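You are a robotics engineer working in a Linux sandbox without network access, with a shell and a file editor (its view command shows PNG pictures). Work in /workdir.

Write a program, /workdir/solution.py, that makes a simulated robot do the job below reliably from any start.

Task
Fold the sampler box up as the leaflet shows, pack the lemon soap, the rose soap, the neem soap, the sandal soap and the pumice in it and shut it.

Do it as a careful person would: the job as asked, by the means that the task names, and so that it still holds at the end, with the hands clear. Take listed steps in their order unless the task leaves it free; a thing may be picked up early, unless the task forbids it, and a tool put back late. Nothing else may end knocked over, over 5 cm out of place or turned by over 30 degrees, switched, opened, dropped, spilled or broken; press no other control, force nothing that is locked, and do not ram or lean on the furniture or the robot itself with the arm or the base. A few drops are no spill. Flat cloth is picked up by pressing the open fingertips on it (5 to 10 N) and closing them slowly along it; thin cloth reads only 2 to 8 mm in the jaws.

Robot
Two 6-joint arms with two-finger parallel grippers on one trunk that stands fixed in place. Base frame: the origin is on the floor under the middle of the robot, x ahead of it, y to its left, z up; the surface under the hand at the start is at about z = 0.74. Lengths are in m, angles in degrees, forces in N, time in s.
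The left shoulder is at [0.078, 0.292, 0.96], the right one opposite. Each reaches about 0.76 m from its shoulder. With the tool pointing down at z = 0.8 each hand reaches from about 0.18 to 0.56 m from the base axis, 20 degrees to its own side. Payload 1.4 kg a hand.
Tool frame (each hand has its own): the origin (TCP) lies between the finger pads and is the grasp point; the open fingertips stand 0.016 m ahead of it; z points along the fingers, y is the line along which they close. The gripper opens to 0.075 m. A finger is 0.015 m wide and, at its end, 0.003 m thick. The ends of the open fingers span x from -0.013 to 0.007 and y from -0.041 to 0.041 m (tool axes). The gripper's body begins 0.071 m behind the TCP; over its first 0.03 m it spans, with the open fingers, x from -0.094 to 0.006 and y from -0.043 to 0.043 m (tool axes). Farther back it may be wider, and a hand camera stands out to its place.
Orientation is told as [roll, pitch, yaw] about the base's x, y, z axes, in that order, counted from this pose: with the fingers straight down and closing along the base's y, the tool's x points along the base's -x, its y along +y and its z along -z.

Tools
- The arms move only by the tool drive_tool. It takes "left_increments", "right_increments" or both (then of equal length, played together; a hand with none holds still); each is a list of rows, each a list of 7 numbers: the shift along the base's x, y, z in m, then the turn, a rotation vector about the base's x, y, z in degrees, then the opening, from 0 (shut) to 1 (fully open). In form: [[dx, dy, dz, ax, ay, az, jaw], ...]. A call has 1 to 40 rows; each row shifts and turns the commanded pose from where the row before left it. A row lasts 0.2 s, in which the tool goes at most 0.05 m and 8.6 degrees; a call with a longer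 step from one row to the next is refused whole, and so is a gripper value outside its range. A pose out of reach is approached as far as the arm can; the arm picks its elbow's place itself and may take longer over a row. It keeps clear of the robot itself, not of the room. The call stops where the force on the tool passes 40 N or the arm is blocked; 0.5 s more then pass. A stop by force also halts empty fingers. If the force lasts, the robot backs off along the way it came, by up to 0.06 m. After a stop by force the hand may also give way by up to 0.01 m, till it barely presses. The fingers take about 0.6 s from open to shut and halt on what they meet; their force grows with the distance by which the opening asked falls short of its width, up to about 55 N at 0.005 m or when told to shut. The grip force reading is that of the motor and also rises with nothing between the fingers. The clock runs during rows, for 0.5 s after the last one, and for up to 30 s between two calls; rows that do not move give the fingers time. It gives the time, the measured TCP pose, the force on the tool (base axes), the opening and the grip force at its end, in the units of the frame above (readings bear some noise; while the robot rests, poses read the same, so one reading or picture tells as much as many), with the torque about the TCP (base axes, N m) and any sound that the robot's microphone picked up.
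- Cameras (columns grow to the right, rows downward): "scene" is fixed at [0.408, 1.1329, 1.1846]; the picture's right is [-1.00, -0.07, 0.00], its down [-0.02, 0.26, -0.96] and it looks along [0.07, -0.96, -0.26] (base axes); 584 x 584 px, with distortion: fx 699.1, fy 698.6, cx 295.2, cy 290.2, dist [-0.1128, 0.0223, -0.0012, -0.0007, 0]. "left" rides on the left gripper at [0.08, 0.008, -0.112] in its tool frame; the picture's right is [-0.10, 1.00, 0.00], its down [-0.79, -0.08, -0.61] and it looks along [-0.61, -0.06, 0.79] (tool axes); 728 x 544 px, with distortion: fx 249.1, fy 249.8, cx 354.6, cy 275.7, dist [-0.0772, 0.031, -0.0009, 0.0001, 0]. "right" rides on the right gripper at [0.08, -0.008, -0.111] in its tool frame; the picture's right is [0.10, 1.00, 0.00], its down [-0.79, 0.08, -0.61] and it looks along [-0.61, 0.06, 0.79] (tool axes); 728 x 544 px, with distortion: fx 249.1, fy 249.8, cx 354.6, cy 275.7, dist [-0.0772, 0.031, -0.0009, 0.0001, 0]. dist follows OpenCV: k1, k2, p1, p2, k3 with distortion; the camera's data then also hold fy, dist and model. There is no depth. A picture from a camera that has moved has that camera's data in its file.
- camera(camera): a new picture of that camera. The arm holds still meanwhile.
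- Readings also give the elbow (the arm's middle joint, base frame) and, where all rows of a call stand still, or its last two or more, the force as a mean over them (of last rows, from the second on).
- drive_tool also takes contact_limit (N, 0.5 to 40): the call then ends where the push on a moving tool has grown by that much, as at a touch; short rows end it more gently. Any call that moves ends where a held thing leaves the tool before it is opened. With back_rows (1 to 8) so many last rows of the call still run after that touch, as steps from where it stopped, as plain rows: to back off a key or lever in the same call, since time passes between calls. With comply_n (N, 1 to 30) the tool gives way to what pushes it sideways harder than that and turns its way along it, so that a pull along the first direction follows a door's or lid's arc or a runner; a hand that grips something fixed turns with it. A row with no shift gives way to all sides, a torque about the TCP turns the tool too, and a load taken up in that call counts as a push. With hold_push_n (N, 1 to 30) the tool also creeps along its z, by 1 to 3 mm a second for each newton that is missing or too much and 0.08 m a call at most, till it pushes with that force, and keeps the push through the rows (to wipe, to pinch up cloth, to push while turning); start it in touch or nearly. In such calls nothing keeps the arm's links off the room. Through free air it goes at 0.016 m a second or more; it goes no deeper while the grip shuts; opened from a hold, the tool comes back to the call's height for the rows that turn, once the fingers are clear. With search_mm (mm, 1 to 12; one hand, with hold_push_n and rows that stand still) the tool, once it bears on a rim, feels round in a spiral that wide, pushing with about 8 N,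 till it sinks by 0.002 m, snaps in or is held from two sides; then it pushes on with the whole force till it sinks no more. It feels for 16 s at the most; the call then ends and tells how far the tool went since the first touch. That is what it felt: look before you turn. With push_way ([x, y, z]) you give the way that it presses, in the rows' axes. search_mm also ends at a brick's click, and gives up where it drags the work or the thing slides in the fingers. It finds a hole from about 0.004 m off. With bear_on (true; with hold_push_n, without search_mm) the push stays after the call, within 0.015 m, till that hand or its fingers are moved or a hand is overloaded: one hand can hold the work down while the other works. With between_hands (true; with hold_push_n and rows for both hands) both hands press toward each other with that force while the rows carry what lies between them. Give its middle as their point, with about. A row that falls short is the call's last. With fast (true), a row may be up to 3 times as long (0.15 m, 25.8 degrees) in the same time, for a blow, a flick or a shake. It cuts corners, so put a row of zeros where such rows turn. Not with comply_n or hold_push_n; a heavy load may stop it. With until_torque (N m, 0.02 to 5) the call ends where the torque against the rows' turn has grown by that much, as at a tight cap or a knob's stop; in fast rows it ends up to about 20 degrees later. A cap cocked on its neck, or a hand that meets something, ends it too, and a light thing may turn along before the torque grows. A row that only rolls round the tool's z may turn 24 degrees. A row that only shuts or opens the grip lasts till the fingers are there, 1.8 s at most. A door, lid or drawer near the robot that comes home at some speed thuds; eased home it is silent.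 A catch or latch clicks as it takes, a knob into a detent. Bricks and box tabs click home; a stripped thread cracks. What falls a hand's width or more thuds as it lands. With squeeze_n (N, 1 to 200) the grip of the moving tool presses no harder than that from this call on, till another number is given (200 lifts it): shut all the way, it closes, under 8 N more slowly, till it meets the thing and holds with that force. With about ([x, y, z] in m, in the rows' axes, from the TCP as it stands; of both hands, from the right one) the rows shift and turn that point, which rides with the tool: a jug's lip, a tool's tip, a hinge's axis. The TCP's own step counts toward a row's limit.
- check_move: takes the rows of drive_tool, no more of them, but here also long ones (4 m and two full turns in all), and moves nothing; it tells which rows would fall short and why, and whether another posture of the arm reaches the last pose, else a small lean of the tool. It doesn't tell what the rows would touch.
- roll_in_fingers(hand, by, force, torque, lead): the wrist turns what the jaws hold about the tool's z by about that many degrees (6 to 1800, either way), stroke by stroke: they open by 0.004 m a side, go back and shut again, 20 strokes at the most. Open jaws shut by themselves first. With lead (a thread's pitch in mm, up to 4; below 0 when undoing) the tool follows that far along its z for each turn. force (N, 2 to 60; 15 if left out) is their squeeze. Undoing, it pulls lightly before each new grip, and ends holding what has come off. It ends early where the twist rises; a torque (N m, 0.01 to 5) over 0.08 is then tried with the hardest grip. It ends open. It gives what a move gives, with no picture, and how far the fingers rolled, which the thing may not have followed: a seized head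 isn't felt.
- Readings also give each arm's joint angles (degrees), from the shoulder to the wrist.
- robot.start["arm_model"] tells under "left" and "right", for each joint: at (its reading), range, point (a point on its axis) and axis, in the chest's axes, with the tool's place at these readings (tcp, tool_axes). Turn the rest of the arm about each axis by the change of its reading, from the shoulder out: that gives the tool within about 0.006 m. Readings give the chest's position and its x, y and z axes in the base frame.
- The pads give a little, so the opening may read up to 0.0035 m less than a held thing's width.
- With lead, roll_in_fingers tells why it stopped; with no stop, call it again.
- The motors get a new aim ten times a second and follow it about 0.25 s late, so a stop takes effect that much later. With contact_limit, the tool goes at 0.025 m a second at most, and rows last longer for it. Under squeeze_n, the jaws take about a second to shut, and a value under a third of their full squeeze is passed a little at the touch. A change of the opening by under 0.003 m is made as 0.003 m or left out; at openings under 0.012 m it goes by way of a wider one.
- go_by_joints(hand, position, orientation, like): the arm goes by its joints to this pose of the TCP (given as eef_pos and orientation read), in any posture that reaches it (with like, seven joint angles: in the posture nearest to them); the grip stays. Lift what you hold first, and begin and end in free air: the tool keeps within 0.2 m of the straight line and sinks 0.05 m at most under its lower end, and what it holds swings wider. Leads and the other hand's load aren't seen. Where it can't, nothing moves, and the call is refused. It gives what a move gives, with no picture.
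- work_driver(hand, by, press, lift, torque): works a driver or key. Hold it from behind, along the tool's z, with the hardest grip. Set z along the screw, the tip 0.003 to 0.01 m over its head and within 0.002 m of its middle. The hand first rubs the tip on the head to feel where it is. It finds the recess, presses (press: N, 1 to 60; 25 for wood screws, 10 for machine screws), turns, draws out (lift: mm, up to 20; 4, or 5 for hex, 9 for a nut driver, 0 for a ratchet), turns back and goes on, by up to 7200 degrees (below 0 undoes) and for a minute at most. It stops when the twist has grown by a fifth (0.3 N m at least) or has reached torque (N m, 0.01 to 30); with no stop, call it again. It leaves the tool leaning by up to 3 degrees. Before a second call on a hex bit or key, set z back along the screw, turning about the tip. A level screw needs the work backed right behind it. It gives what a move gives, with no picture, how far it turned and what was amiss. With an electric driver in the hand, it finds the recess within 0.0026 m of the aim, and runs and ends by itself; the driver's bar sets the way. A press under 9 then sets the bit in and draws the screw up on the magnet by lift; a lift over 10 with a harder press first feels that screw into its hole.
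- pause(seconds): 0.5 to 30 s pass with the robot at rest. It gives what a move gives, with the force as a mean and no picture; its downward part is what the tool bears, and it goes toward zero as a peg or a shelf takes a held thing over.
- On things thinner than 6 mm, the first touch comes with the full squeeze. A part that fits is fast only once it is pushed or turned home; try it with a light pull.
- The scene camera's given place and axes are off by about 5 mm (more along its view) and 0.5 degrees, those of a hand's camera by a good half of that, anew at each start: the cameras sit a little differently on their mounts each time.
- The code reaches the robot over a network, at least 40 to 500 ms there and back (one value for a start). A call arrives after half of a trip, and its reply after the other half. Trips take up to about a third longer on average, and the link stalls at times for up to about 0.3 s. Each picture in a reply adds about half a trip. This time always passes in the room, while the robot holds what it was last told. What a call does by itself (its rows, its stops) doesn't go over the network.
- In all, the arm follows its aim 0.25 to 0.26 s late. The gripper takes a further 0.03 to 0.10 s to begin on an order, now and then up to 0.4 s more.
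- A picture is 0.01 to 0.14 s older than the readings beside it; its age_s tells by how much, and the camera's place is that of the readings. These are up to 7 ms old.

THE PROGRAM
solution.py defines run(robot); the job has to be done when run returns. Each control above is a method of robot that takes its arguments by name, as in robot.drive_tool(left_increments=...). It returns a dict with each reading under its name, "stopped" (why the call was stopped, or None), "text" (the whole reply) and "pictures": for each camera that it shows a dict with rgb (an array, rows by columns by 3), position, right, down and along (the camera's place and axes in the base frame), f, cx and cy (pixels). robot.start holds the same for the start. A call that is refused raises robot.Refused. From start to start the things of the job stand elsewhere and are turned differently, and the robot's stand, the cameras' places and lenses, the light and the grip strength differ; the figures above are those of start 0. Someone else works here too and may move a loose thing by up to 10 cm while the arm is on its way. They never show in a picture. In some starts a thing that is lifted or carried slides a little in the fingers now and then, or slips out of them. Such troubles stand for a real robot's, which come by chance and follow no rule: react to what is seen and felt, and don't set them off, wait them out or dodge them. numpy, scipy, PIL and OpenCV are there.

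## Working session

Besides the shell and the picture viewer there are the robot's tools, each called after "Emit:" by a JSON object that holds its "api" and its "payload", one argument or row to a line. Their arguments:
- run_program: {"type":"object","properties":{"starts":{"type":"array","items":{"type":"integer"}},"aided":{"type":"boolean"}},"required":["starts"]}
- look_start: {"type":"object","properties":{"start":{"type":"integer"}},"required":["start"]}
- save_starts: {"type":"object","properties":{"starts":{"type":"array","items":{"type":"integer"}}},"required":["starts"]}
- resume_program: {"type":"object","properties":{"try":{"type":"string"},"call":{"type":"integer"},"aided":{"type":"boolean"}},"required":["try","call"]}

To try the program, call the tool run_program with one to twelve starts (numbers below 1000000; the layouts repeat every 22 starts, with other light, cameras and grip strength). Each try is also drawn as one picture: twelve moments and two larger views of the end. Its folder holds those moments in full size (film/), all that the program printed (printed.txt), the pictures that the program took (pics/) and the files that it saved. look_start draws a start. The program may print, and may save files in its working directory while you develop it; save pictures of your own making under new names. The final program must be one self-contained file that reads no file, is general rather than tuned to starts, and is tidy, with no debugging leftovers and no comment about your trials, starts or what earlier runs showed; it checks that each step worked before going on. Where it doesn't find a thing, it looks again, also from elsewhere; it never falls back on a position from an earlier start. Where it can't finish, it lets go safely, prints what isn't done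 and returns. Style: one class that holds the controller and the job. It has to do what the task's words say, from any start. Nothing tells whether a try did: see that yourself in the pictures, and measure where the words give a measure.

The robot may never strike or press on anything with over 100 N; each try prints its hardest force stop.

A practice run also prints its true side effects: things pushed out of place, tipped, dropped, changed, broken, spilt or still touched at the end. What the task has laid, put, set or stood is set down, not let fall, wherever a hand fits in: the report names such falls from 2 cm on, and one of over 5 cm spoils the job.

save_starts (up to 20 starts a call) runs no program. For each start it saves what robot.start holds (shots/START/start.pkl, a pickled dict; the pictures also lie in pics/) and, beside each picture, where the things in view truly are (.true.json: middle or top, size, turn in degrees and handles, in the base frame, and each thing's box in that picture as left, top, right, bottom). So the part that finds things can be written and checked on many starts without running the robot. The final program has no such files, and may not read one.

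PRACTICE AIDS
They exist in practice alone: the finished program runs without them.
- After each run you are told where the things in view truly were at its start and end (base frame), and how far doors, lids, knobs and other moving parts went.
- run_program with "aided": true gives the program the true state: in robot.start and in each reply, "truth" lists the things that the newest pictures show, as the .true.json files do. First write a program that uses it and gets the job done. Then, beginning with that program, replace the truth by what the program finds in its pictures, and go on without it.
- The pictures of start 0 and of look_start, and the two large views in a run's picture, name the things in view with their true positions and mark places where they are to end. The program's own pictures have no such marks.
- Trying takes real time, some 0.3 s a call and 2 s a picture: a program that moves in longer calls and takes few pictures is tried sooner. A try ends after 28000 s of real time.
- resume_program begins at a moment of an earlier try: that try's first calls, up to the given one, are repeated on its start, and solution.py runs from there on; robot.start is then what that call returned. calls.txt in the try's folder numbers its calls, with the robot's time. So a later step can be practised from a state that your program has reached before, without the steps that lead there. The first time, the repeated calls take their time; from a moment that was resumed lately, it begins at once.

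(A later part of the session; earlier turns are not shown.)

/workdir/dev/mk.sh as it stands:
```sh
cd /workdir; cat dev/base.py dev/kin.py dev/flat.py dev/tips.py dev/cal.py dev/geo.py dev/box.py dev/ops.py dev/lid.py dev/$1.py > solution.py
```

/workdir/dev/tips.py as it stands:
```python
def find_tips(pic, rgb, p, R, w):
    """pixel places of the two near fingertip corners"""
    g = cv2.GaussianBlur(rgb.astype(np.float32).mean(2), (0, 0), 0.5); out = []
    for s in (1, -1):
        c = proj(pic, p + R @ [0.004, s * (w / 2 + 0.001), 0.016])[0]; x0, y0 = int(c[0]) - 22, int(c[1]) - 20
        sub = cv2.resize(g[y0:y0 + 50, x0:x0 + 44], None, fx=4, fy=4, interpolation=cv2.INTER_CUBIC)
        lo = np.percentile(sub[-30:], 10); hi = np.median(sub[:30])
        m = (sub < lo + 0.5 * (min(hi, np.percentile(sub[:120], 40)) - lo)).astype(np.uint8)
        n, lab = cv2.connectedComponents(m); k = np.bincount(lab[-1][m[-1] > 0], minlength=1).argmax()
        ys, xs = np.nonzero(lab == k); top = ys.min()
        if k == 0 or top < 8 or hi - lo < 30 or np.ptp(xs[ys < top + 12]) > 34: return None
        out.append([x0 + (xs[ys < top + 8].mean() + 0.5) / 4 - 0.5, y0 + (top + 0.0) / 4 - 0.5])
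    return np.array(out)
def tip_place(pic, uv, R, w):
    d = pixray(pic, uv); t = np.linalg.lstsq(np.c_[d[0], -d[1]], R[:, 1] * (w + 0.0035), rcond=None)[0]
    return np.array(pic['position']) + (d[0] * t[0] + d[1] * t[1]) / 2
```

```bash
cd /workdir && ls && ls prog dev && cat mk.sh
```

```text
__pycache__
dev
mk.sh
pics
prog
runs
shots
solution.py
start0
v
dev:
base.py
box.py
cal.py
calfit.py
calmodel.py
dry.py
e1.py
e10.py
e11.py
e12.py
e13.py
e14.py
e15.py
e16.py
e17.py
e18.py
e19.py
e2.py
e20.py
e21.py
e22.py
e23.py
e24.py
e25.py
e26.py
e27.py
e28.py
e29.py
e3.py
e30.py
e31.py
e32.py
e33.py
e34.py
e35.py
e4.py
e5.py
e6.py
e7.py
e8.py
e9.py
ends.py
env.py
final_v1.py
final_v2.py
final_v3.py
flat.py
gaps.py
geo.py
harness.py
inbox.py
kin.py
l.sh
layouts.pkl
lid.py
mc.py
mc2.py
mk.sh
off.py
ops.py
plan.py
s.sh
sheet.py
smoke.py
stiff.py
sub.py
sum.sh
tips.py
x1.py
x10.py
x2.py
x3.py
x4.py
x5.py
x6.py
x7.py
x8.py
x9.py

prog:
a_geo.py
b_see.py
c_find.py
d_ctl.py
e_table.py
f_tray.py
g_lid.py
h_job.py
#!/bin/sh
# mk.sh            -> final solution.py
# mk.sh FILE [run call] -> development build with dev/FILE.py as the experiment
cd /workdir; cat prog/[a-y]_*.py > solution.py
if [ -n "$1" ]; then cat dev/harness.py dev/$1.py >> solution.py
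  if [ -n "$2" ]; then echo "RESUME = ('$2', $3)" >> solution.py; else echo "RESUME = None" >> solution.py; fi
fi
python3 -m py_compile solution.py
```

```bash
cd /workdir && wc -l prog/* && cat prog/c_find.py
```

```text
   321 prog/a_geo.py
   250 prog/b_see.py
   144 prog/c_find.py
   444 prog/d_ctl.py
   394 prog/e_table.py
   238 prog/f_tray.py
   222 prog/g_lid.py
    75 prog/h_job.py
  2088 total
CELL = 4
GRID = table_grid(CELL)


def find_fingertips(view, p, R, jaw):
    """Where the camera sees the open fingertips, less where they should be, in the tool's axes; or None."""
    pixels = []
    for s in SIDES:
        x, y = project(view, (p + R @ vec(4, s * (jaw / 2 + 1), 16))[None])[0][0].astype(int) - (22, 20)
        patch = cv2.resize(view.grey[y:y + 50, x:x + 44], None, fx=4, fy=4, interpolation=cv2.INTER_CUBIC)
        finger, ground = np.percentile(patch[-30:], 10), min(np.median(patch[:30]), np.percentile(patch[:120], 40))
        labels = cv2.connectedComponents((patch < (finger + ground) / 2).astype(np.uint8))[1]
        label = np.bincount(labels[-1][labels[-1] > 0], minlength=1).argmax()
        ys, xs = np.nonzero(labels == label)
        if label == 0 or ys.min() < 8 or ground - finger < 25 or np.ptp(xs[ys < ys.min() + 12]) > 34:
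            return None
        pixels.append((x + (xs[ys < ys.min() + 8].mean() + 0.5) / 4 - 0.5, y + ys.min() / 4 - 0.5))
    a, b = rays(view, pixels)
    far = np.linalg.lstsq(np.c_[a, -b], R[:, 1] * (jaw + 3.5), rcond=None)[0]
    return R.T @ (view.eye + (a * far[0] + b * far[1]) / 2 - p) - vec(5.6, 0, 15.5)


def table_reach(views, middle, outward):
    """How far the table reaches from a point on it in a direction: to the straight step that most pictures show."""
    reach, along = np.arange(6, 400, 3), np.arange(-220, 220, 5)
    grid = middle + reach[:, None, None] * outward + along[:, None] * np.cross(EZ, outward)
    total, count = 0, 0
    for view in views:
        light, seen = from_above(view, np.log(view.grey + 10), grid)
        tint = from_above(view, np.hypot(view.warm, view.leafy), grid)[0]
        plain = (seen & (tint < 0.05))[:-4] & seen[4:] & (from_above(view, view.card, grid)[0] < 0.5)[4:]
        total += (np.clip(np.abs(light[4:] - light[:-4]) - 0.02, 0, 0.1) * plain).sum(1)
        count += plain.sum(1)
    step = np.convolve(total / (count + 30), np.ones(3) / 3, 'same')
    return reach[2 + np.argmax(step > 0.75 * step.max())] + 3


def bare_table(view):
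    """The cells of the table's map where a picture shows plain table."""
    light = np.log(view.grey + 10)
    even = cv2.morphologyEx(light, cv2.MORPH_GRADIENT, np.ones((3, 3))) < 0.16
    plain = even & (np.hypot(view.warm, view.leafy) < 0.05)
    bare, seen = from_above(view, plain.astype(np.float32), GRID)
    return cv2.morphologyEx((seen & (bare > 0.9)).astype(np.uint8), cv2.MORPH_OPEN, np.ones((7, 7)))


def cells(points):
    index = np.round((points[..., :2] - GRID[0, 0, :2]) / CELL).astype(np.int32)
    return np.clip(index, 0, np.array(GRID.shape[:2], np.int32) - 1)


def footprint(solids):
    """The cells of the table's map that lie under the solids."""
    mask = np.zeros(GRID.shape[:2], np.uint8)
    for solid in solids:
        cv2.fillConvexPoly(mask, cv2.convexHull(cells(solid)[:, ::-1].copy()), 1)
    return mask > 0


def distance_to(mask):
    return cv2.distanceTransform((~mask).astype(np.uint8), cv2.DIST_L2, 5) * CELL


def lookup(table, points):
    return table[tuple(np.moveaxis(cells(points), -1, 0))]


# Each soap's hue, how far that may stray, and its least and its usual saturation.
SOAPS = {'lemon soap': (22, 9, 0.1, 0.33), 'rose soap': (-46, 11, 0.04, 0.15), 'neem soap': (88, 22, 0.05, 0.2),
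         'sandal soap': (-8, 6, 0.13, 0.35), 'pumice': (-127, 22, 0.04, 0.16)}
SOAP_SIZE = vec(52, 34, 18)
LABEL = np.array([[0.43 * cs(a)[0], 0.41 * cs(a)[1], 0.5] for a in range(0, 360, 20)])
BLOCK = cuboid(*[(-0.5, 0.5)] * 3)


def soap_corners(soap):
    return soap.place + (BLOCK * soap.size) @ Rz(soap.yaw).T


def colour_map(view, name):
    """How much each pixel has a soap's colour."""
    hue, stray, least, usual = SOAPS[name]
    saturation = np.hypot(view.warm, 1.155 * view.leafy)
    least = least * np.where(cv2.blur(view.grey, (3, 3)) < 55, 1.35, 1)
    off = np.abs(wrap(np.degrees(np.arctan2(1.155 * view.leafy, view.warm)) - hue))
    strong = np.clip((saturation - least) / (0.28 * usual), 0, 1) * (saturation < 1.9 * usual)
    return np.clip((stray - off) / 3 + 1, 0, 1) * strong


def fit_soap(view, colour, place, size, labelled):
    """The block of this size, near this place, whose picture best overlaps the colour."""
    (x, y), depth = [a[0] for a in project(view, place[None])]
    half = int(60 * view.focal[0] / depth) + 4
    corner = np.maximum(0, [int(x) - half, int(y) - half])
    window = np.s_[corner[1]:int(y) + half, corner[0]:int(x) + half]
    seen = view.screen[window] > depth
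    patch = colour[window] * seen
    shape = np.vstack([BLOCK * (size - 1.2), LABEL * size])

    def overlap(guess, label=labelled):
        pixels = project(view, vec(*guess[:2], place[2]) + shape @ Rz(2 * guess[2]).T)[0]
        pixels = np.round((pixels - corner + 0.5) * 48 - 8).astype(np.int32)
        drawn = np.zeros(3 * np.array(patch.shape), np.uint8)
        cv2.fillConvexPoly(drawn, cv2.convexHull(pixels[:8]), 255, cv2.LINE_8, 4)
        if label:
            cv2.fillConvexPoly(drawn, pixels[8:], 0, cv2.LINE_8, 4)
        drawn = cv2.resize(drawn, patch.shape[::-1], interpolation=cv2.INTER_AREA) * seen / 255
        return 1 - np.abs(drawn - patch).sum() / (drawn.sum() + patch.sum() + 1)

    def improved(guess, step, tries):
        simplex = guess + step * np.vstack([np.zeros(3), np.eye(3)])
        options = dict(initial_simplex=simplex, maxfev=tries, xatol=0.2, fatol=1e-3)
        return minimize(lambda g: -overlap(g), guess, method='Nelder-Mead', options=options)

    rough = min((improved(vec(*place[:2], yaw / 2), 7, 20) for yaw in (0, 45, 90, 135)), key=lambda fit: fit.fun)
    best = improved(rough.x, 3, 70).x
    soap = SimpleNamespace(place=vec(*best[:2], place[2]), yaw=wrap(2 * best[2], 180), size=size,
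                           match=overlap(best), blur=depth / view.focal[0])
    showing = in_sight(view, *project(view, soap.place + shape @ Rz(soap.yaw).T))
    soap.whole = showing.all()
    soap.likely = soap.whole and soap.match > 0.83
    if labelled:
        soap.likely = showing[8:].mean() > 0.7 and soap.match > max(0.68, overlap(best, False))
    return soap


def soaps_in(view, name):
    """What may be the soap of this name, told by its colour, its size and its pale label; the likeliest first."""
    colour = colour_map(view, name)
    mask = cv2.morphologyEx((colour > 0.8).astype(np.uint8), cv2.MORPH_OPEN, np.ones((2, 2)))
    found = []
    for outline in cv2.findContours(cv2.dilate(mask, np.ones((3, 3))), cv2.RETR_EXTERNAL, cv2.CHAIN_APPROX_SIMPLE)[0]:
        pixels = outline[:, 0].astype(float)
        place = on_plane(view, [(pixels.min(0) + pixels.max(0)) / 2], 9)[0]
        area = cv2.contourArea(cv2.convexHull(outline))
        true_area = area * ((place - view.eye) @ view.axes[:, 2] / view.focal[0]) ** 2
        if area > 60 and 400 < true_area < 7000 and 100 < place[0] < 850 and abs(place[1]) < 560:
            found.append(fit_soap(view, colour, place, SOAP_SIZE, True))
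            if found[-1].match < 0.78 and found[-1].blur < 1.2:
                for size in (SOAP_SIZE, SOAP_SIZE[[0, 2, 1]]):
                    found.append(fit_soap(view, colour, on_plane(view, [pixels.mean(0)], size[2] / 2)[0], size, False))
    return sorted(found, key=lambda soap: soap.likely + soap.match, reverse=True)
```

```bash
cd /workdir && cat prog/e_table.py
```

```text
    # ------------------------------------------------------------ the table

    def find_box(self):
        """Finds the box with the scene camera, else with a hand's camera."""
        if not any(self.recover(self.picture(s), np.arange(-180, 180, 6)) for s in (0, *SIDES)):
            raise RuntimeError('the box is not to be seen')
        self.reframe()

    def survey(self):
        """Looks at the blank from several postures of each hand, which tells the arms' errors, and maps the table."""
        self.find_box()
        views = [self.look(s) for s in (*SIDES, 0)]
        middle = np.clip(self.origin, (340, -90, 0), (370, 90, 0))
        for s in sorted(SIDES, key=lambda s: s * self.read_pose(s)[0][1]):
            self.park(-s)
            for place, R in (((-20, s * 170, 210), upright(0, 5)), ((20, s * 110, 170), upright(0, -25)),
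                             ((-10, s * 40, 80), upright(0, 5)), ((-20, s * 30, 130), upright(s * 5, -5, -s * 70)),
                             ((0, s * 40, 80), sideways(s, 38))):
                self.travel(s, Goal(middle + place, R, 75))
                views.append(self.look(s))
        self.map_table([self.aimed(view) for view in views + [self.look(0)] if view])

    def map_table(self, views):
        """Finds the soaps, the table's near and left edges, and how far each spot is from other things."""
        for name in SOAPS:
            found = [soap for view in views for soap in soaps_in(view, name)[:1] if soap.likely]
            votes = [sum(b.match - 0.6 for b in found if np.linalg.norm(a.place - b.place) < 25) for a in found]
            agreed = [soap for soap, vote in zip(found, votes) if vote > 0.8 * max(votes)]
            if agreed:
                self.soaps[name] = max(agreed, key=lambda soap: soap.whole + soap.match - 0.1 * soap.blur)
        places = np.array([self.origin] + [soap.place for soap in self.soaps.values()])
        near, left = places[:, 0].min(), places[:, 1].max()
        self.near_edge = near - table_reach(views, vec(near, self.origin[1], 0), -EX)
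        self.left_edge = left + table_reach(views, vec(self.near_edge + 240, left, 0), EY)
        bare = np.any([bare_table(view) for view in views], 0) | (distance_to(footprint(self.things())) < 19)
        self.clutter = distance_to(~bare & (self.on_table() > 20))
        self.work_y = min(np.arange(-95, 96, 10.0), key=self.trouble_at)
        self.far = 1 if self.work_y < 0 else -1

    def on_table(self):
        """How far each spot of the map lies inside the table's edges."""
        return np.minimum(GRID[..., 0] - self.near_edge, self.left_edge - GRID[..., 1])

    def stage_x(self, stage, y):
        """How far out the box stands for a stage: clear of the robot, on the table, short of what stands behind it."""
        wanted, least, overhang = {'walls': (358, 350, 107), 'front': (398, 384, 102), 'lid': (378, 368, 100)}[stage]
        while wanted > least and lookup(self.clutter, vec(wanted, y, 0) + BLANK[BLANK[:, 0] > 200]).min() < 10:
            wanted -= 2
        return max(wanted, min(self.near_edge + overhang, 385 if stage == 'walls' else 440))

    def slid(self, x, y, shifted_by, turned_by):
        """The box's origin and axes at these shares of its shift and its turn to a place, lid away from the robot."""
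        start, R = self.origin + 52 * self.axes[:, 0], Rz(wrap(self.state[5]) * (1 - turned_by))
        return start + shifted_by * (vec(x + 52, y, 0) - start) - 52 * R[:, 0], R

    def off_work_area(self, y):
        """How far each spot of the map is from where the blank and the fingers will pass."""
        first, last = self.stage_x('walls', y), self.stage_x('front', y)
        solids = [origin + BLANK @ R.T for origin, R in (self.slid(first, y, t, t) for t in np.linspace(0, 1, 25))]
        solids += [vec(last, y, 0) + BLANK, cuboid((first - 140, last + 120), (y - 150, y + 150), (0,))]
        return distance_to(footprint(solids))

    def in_the_way(self, y):
        area = self.off_work_area(y)
        return [name for name, soap in self.soaps.items()
                if lookup(area, soap_corners(soap)).min() < (10, 3, 3, 0)[min(3, self.laid_aside[name])]]

    def trouble_at(self, y):
        """How awkward it would be to fold the box at this y."""
        x, far_out = self.stage_x('walls', y), self.stage_x('front', y)
        flank = np.array([vec(x + u, y + s * 150, 0) for u in range(-110, 240, 10) for s in SIDES])
        cramped = max(0, y + 150 - self.left_edge) + max(0, 15 - lookup(self.clutter, flank).min())
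        stretched = max(0, abs(y) - 70 + 1.5 * (x - 358)) + 0.3 * max(0, 35 - abs(y))
        trouble, area = 10 * cramped + 4 * max(0, 398 - far_out) + stretched, self.off_work_area(y)
        for name in self.in_the_way(y):
            spot, cost = self.free_spot(name, 1 if self.soaps[name].place[1] > y else -1, area)
            area = np.minimum(area, np.linalg.norm(GRID - spot, axis=2) - 25)
            trouble += 20 + 0.15 * cost
        return trouble

    def drag_blank(self):
        """Slides the flat blank toward its place under a fingertip of each hand, and turns it by up to 55 degrees."""
        def carried(way):
            return [on((self.axes.T @ (origin - self.origin), self.axes.T @ R), way)._replace(axes=way.axes)
                    for origin, R in poses]

        place, heading = (self.stage_x('walls', self.work_y), self.work_y), wrap(self.state[5])
        share = min(1, 55 / max(abs(heading), 1))
        stroke = share * math.hypot(np.linalg.norm(self.slid(*place, 1, 0)[0] - self.origin), 3 * heading)
        # The blank trails the soft wrists, so they go too far and come back.
        poses = [self.slid(*place, t * (1 + 18 / stroke), t * (1 + 48 / stroke)) for t in np.linspace(0, share, 9)]
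        poses.append(self.slid(*place, share, share))
        across, obstacles, paths = poses[4][1].T @ EY, self.things()[len(PANELS):], {}
        for s in SIDES:
            postures = [self.axes.T @ upright(s * lean, -pitch) for lean in (20, 30, 40) for pitch in (0, 15, 28)]
            options = [carried(Way(s * 100 * across + 3 * EZ, R, 0, lowest_tip(R))) for R in postures]
            paths[s] = max(options, key=lambda path: min(5, *(self.ease(s, way, obstacles) for way in path[::8])))
        self.park(-1)
        for s in SIDES:
            self.approach(s, shifted(paths[s][0], z=70))
        self.move({s: [shifted(path[0], z=9)] for s, path in paths.items()})
        self.move({s: [path[0]._replace(push=-9 * EZ)] for s, path in paths.items()}, step=3)
        self.move({s: [way._replace(push=-9 * EZ) for way in path[1:]] for s, path in paths.items()}, step=12)
        self.move({s: [path[-1], shifted(path[-1], z=70)] for s, path in paths.items()})
        self.state[:2], self.state[5] = poses[-1][0][:2], heading * (1 - share)
        self.doubt(10, 5)
        self.reframe()

    def place_blank(self):
        """Brings the blank to where its side walls are folded."""
        for _ in range(8):
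            s = max(SIDES, key=lambda s: self.angle('side', s) - 15 * s * self.far)
            off = np.r_[self.origin[:2] - (self.stage_x('walls', self.work_y), self.work_y), wrap(self.state[5])]
            if (np.abs(off) < ((10, 15, 5) if self.folded(('side', s), 55) else (15, 22, 9))).all():
                return
            if self.folded(('side', s), 55):
                self.grip_side(s, 'walls', 0, 13)
                self.unpinch(s)
            else:
                self.drag_blank()
            if not (self.look(s) or self.look(0)):
                self.find_box()
        raise RuntimeError('the box does not slide to its place')

    # ------------------------------------------------------------ the soaps

    def radial(self, s, place, pitch, roll=0):
        """Tool axes that point away from a hand's shoulder, over a place of the table."""
        return Rz(math.degrees(math.atan2(place[1] - s * 300, place[0] - 60))) @ upright(0, -pitch, roll)

    def hover(self, place, height):
        """Takes the nearer hand to where its camera sees a place of the table. Gives that hand."""
        s = 1 if place[1] > 0 else -1
        shoulder = vec(60, s * 300, 0)
        out = vec(*place[:2], 0) - shoulder
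        way = self.way_to(shoulder + unit(out) * np.clip(np.linalg.norm(out) - 30, 230, 420) + height * EZ,
                          self.radial(s, place, 20), 75)
        self.park(-s, place)
        self.travel(s, way if self.ease(s, way, self.things()) > 3 else shifted(way, z=230 - height))
        return s

    def seek(self, name):
        """Looks for a soap with the scene camera, then with a hand from above, and from close by where it may lie."""
        for place in (None, (380, 170), (380, -200), (520, 30), (520, -30), (300, -400), (300, 340), None):
            if self.spot(self.hover(place, 210) if place else 0, name):
                return
            if any(self.spot(self.hover(sign, 110), name) for sign in self.signs[:2]):
                return
        raise RuntimeError(f'the {name} is not to be seen')

    def spot(self, s, name, *others):
        """Looks for a soap in a new picture, and for others beside it. Gives that soap if it is seen."""
        view = self.picture(s)
        view.shows_box = self.learn(view)
        if view.shows_box:
            self.reframe()
        return [self.note_soap(self.aimed(view), each) for each in (*others, name)][-1]

    def note_soap(self, view, name):
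        """Notes where a picture shows a soap, and whether that is in the box; or else where it may lie."""
        found = [soap for soap in soaps_in(view, name)
                 if soap.match > (0.8 if lookup(self.clutter, soap.place) < 8 else 0.45)]
        self.signs = [soap.place for soap in found]
        for soap in found:
            soap.corners = (soap_corners(soap) - self.origin) @ self.axes
            u, v, _ = soap.corners.mean(0)
            inside = self.locked and abs(u) < 48 and abs(v) < 66
            if soap.likely or inside and name in self.packed and soap.whole and soap.match > 0.55:
                if inside and not view.shows_box:
                    raise RuntimeError('the box is not to be seen')
                self.soaps[name] = soap
                self.packed.pop(name, None)
                if inside:
                    free = set(SLOTS) - set(self.packed.values())
                    self.packed[name] = min(free, key=lambda slot: math.dist(slot[:2], (u, v)))
                return soap
        return None

    def at_soap(self, grip, place, yaw, slack=16):
        """The hand round a soap that lies at a place of the table."""
        size = self.soaps[grip.name].size
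        return self.way_to(place + (size[2] / 2 - 7) * EZ, Rz(yaw) @ upright(0, -grip.pitch),
                           size[0 if grip.by_ends else 1] + slack, vec(-4, 0, 9))

    def ease(self, s, way, obstacles):
        """How easily a hand gets to a way point, by its reach and by what it has to keep clear of. Below 0: not."""
        p, R, _ = self.pose(s, way)
        q, margin = inverse(s, p, R)
        if margin < 4:
            return margin - 24
        solids = self.arm(s, q, way.jaw)
        points = np.vstack(solids)
        aside = lookup(self.clutter, points[points[:, 2] < 48]).min(initial=12)
        beam = clearance(solids + arm_solids(s, q, p, R, way.jaw), [BEAM], 30)
        return min(margin - 4, clearance(solids, obstacles, 12) - 2, beam - 14, 0.7 * aside + 1,
                   np.vstack(solids[10:])[:, 2].min() - 22, 0.1 * (s * p[1] + 210))

    def grips(self, name, obstacles=None):
        """The ways to take a soap where it lies. A hand that has missed it there ranks lower."""
        def rated(grip):
            way = self.at_soap(grip, soap.place, grip.yaw)
            descent = shifted(way, z=58)._replace(jaw=75), shifted(way, z=30), way
            ease = min(self.ease(grip.s, each, obstacles) for each in descent)
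            return grip._replace(ease=ease - 5 * self.missed[name, grip.s])

        soap, obstacles = self.soaps[name], obstacles or self.things(but=name)
        return [rated(Grip(0, s, name, bool(k % 2), soap.yaw + 90 * k, pitch))
                for s in SIDES for k in range(4) for pitch in (5, 14, 22, 32, 40)]

    def pick(self, grip):
        """Looks at the soap from close by, takes it and lifts it a little. False if it isn't where it was seen."""
        s, name, soap = grip.s, grip.name, self.soaps[grip.name]
        self.missed[name, s] += 1
        self.park(-s, soap.place)
        self.travel(s, shifted(self.at_soap(grip, soap.place, grip.yaw), z=58)._replace(jaw=75))
        seen = self.spot(s, name)
        if not seen:
            del self.soaps[name]
        if not seen or np.linalg.norm(seen.place - soap.place) > 20 or abs(wrap(seen.yaw - soap.yaw, 180)) > 20:
            self.missed[name, s] -= 1
            return False
        way = self.at_soap(grip, seen.place, grip.yaw + wrap(seen.yaw - soap.yaw, 180))
        self.move({s: [shifted(way, z=26), shifted(way, z=22)]})
        self.move({s: [way]}, step=10)
        self.move({s: [way._replace(jaw=0)]}, squeeze_n=18)
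        if abs(self.width(s) - (way.jaw - 17.5)) > 5:
            raise RuntimeError(f'the fingers missed the {name}')
        self.held[s], self.missed[name, s] = name, 0
        self.rise(s, 32)
        return True

    def check_hold(self, s):
        if self.width(s) < 12:
            name = self.held.pop(s)
            del self.soaps[name]
            raise RuntimeError(f'the {name} has slipped out')

    def put(self, grip, way, in_box=False):
        """Carries the soap to a way point, sets it down and looks whether it lies there."""
        s, shut = grip.s, way._replace(jaw=0)
        self.check_hold(s)
        self.travel(s, shifted(shut, z=62 if in_box else 32))
        if in_box:
            if not (self.look(s) or self.look(0)):
                raise RuntimeError('the box is not to be seen')
            self.travel(s, shifted(shut, z=58))
        self.check_hold(s)
        self.move({s: [shifted(shut, z=10)]}, step=20)
        self.move({s: [shifted(shut, z=-1)]}, step=5)
        del self.held[s]
        above = shifted(way, (25 - way.place[0]) * in_box, 0, 80)._replace(jaw=75)
        self.move({s: [way, way, shifted(way, z=25), shifted(way, z=70), above]}, squeeze_n=200)
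        if in_box:
            self.expect_lid(self.angle('back'), self.angle('lid'), 3)
        if not self.spot(s, grip.name, *(self.packed if in_box else ())):
            del self.soaps[grip.name]

    def free_spot(self, name, s, area):
        """The nearest spot for a soap that a hand reaches well, clear of an area and of all else; and its cost."""
        others = distance_to(footprint(self.things(but=name)))
        room = np.min([self.clutter - 45, 3 * (self.on_table() - 36), others - 50, area - 38, GRID[..., 0] - 255], 0)
        reach = np.linalg.norm(GRID[..., :2] - (60, s * 300), axis=2)
        cost = np.linalg.norm(GRID - self.soaps[name].place, axis=2) + 4 * np.maximum(0, reach - 410)
        cost += 40 * np.maximum(0, -room) - 2 * np.minimum(room, 12) + 4 * np.maximum(0, 220 - reach)
        return GRID[np.unravel_index(cost.argmin(), cost.shape)], cost.min()

    def shift_soap(self, name, area):
        """Lays a soap out of an area, where it is easy to take by its sides and by its ends."""
        def handy(yaw):
            ways = [self.at_soap(grip._replace(by_ends=True), spot, yaw + by) for by in (0, 90, -90)]
            as_held, *crosswise = (self.ease(grip.s, way, obstacles) for way in ways)
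            return min(2, as_held), min(5, as_held, max(crosswise))

        soap = self.soaps[name]
        grip = max(self.grips(name), key=lambda grip: grip.ease - 0.05 * grip.pitch + 0.01 * grip.s * soap.place[1])
        if grip.ease < -1:
            return self.slide_soap(name, area)
        spot, obstacles = self.free_spot(name, grip.s, area)[0] + (0, 0, soap.place[2]), self.things(but=name)
        yaw = max(grip.s * vec(0, -30, -90, 30, -45, -60, 45), key=handy)
        if self.pick(grip):
            self.put(grip, self.at_soap(grip, spot, yaw))
            self.laid_aside[name] += 1

    def drag_soap(self, s, way, ahead, length, force):
        """Presses the shut fingertips on a soap's top at a way point, and draws it along."""
        end = shifted(way, *(length * ahead))
        self.rise(s, 0, 0)
        self.move({s: [backed(way, 40), shifted(way, z=14)]})
        self.move({s: [shifted(way, *(by * ahead))._replace(push=force * (pull * ahead - EZ))
                       for by, pull in ((0, 0), (min(5, length), 0.43), (length, 0.43))] + [end]}, step=8)
        self.move({s: [shifted(end, z=20), backed(end, 75)._replace(jaw=75)]})

    def slide_soap(self, name, area):
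        """Slides a soap that can't be taken where it lies, under a fingertip, toward where it can."""
        def on_top(s, pitch, roll):
            R = self.radial(s, self.soaps[name].place, pitch, roll)
            return self.way_to(self.soaps[name].place * (1, 1, 2), R, 0, lowest_tip(R))

        def merit(posture):
            ease = min(self.ease(posture[0], backed(on_top(*posture), by), obstacles) for by in (0, 75))
            return min(4, ease) + 0.001 * posture[0] * self.soaps[name].place[1] - 0.03 * abs(posture[1])

        obstacles = self.things(but=name)
        postures = [posture for posture in product(SIDES, (20, -20, 30, 38, 44, 50, 56), (0, 60, -60, 90, -90))
                    if merit(posture) > -5]
        if not postures:
            raise RuntimeError(f'the {name} is out of reach')
        posture = max(postures, key=lambda posture: merit(posture) - 2 * self.missed[name, posture])
        self.missed[name, posture] += 1
        s, self.missed[name, 1], self.missed[name, -1] = posture[0], 0, 0
        self.park(-s, self.soaps[name].place)
        self.travel(s, backed(on_top(*posture), 75)._replace(jaw=75))
        if self.spot(s, name):
            stroke = self.axes.T @ (self.free_spot(name, s, area)[0] - self.soaps[name].place * (1, 1, 0))
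            self.drag_soap(s, on_top(*posture), unit(stroke), np.clip(np.linalg.norm(stroke) + 10, 40, 90), 7)
            self.laid_aside[name] += 1
            self.missed[name, posture] = 0
        place = self.soaps[name].place
        for near in [near for near, soap in self.soaps.items() if np.linalg.norm(soap.place - place) < 150]:
            if near not in self.packed and not self.spot(s, near):
                del self.soaps[near]

    def find_soaps(self):
        for name in SOAPS:
            if name not in self.soaps:
                self.seek(name)

    def ill_placed(self):
        """The soaps that lie where the box is to be folded, or where they would be hard to take once it stands."""
        box = box_solids(np.r_[self.stage_x('lid', self.work_y), self.work_y, 0, 0, 0, 0, OPEN_BOX])
        names = self.in_the_way(self.work_y) or [
            name for name in self.soaps if self.tackled[name] < 5
            and not any(grip.ease > 2 and grip.pitch < 35 for grip in self.grips(name, box))]
        return sorted(names, key=lambda name: self.soaps[name].place[0])

    def clear_way(self):
        self.find_soaps()
        for name in self.ill_placed()[:1]:
            self.tackled[name] += 1
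            self.shift_soap(name, self.off_work_area(self.work_y))

    def jutting(self):
        """The packed soaps that lie where a wing or the flap will come down."""
        return [name for name in self.packed if self.nudged[name] < 3
                and (np.abs(self.soaps[name].corners[:, 1]).max() > 67 or self.soaps[name].corners[:, 0].min() < -51)]

    def nudge(self, name):
        """Slides a packed soap back to its place in the box."""
        def on_top(pitch):
            R = upright(0, -pitch)
            return Way(vec(*middle[:2], self.soaps[name].size[2] + 3), R, 0, lowest_tip(R))

        middle, box = self.soaps[name].corners.mean(0), box_solids(self.state)
        stroke = vec(*(self.packed[name][:2] - middle[:2]), 0)
        s, pitch = max(product(SIDES, (5, 14, 22)), key=lambda how: self.ease(how[0], on_top(how[1]), box[1:]))
        above = shifted(on_top(pitch), 25 - middle[0], 0, 65)._replace(jaw=75)
        self.nudged[name] += 1
        self.park(-s)
        self.approach(s, above)
        self.drag_soap(s, on_top(pitch), unit(stroke), np.linalg.norm(stroke) + 2, 4)
        self.move({s: [above]})
        self.doubt(2, 1)
        self.spot(s, *self.packed)

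    def pack_next(self):
        """Packs the soap that is easiest to pack, or else lays one where it will be easy."""
        def in_slot(grip, slot):
            place = self.origin + self.axes @ vec(*slot[:2], 3 + self.soaps[grip.name].place[2])
            return self.at_soap(grip, place, self.state[5], 4)

        def merit(grip, slot):
            wings = [box[FOLDS.index(('wing', s))] for s in SIDES]
            ease = min(3, grip.ease, self.ease(grip.s, in_slot(grip, slot), ends + wings))
            return ease - 0.1 * grip.pitch + 2.5 * (abs(slot[1]) > 40)

        if self.jutting():
            return self.nudge(self.jutting()[0])
        self.find_soaps()
        loose = [name for name in SOAPS if name not in self.packed]
        grips = [grip for name in loose for grip in self.grips(name) if grip.ease > 0]
        free, box = [slot for slot in SLOTS if slot not in self.packed.values()], box_solids(self.state)
        ends = [box[FOLDS.index(fold)] for fold in ('front', 'inner', 'back', 'lid', 'flap')]
        choices = [(grip, slot) for grip in grips for slot in free if slot[2] == grip.by_ends and grip.pitch < 35
                   and self.ease(grip.s, in_slot(grip, slot), ends) > 0]
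        if choices:
            grip, slot = max(choices, key=lambda choice: merit(*choice))
            if self.pick(grip):
                self.put(grip, in_slot(grip, slot), True)
        elif loose:
            name = max(grips).name if grips else loose[0]
            beside_box, off_beam = distance_to(footprint(box)) - 25, GRID[..., 0] - 295
            elsewhere = np.linalg.norm(GRID - self.soaps[name].place, axis=2)
            self.shift_soap(name, np.min([beside_box, off_beam, elsewhere], 0))
```

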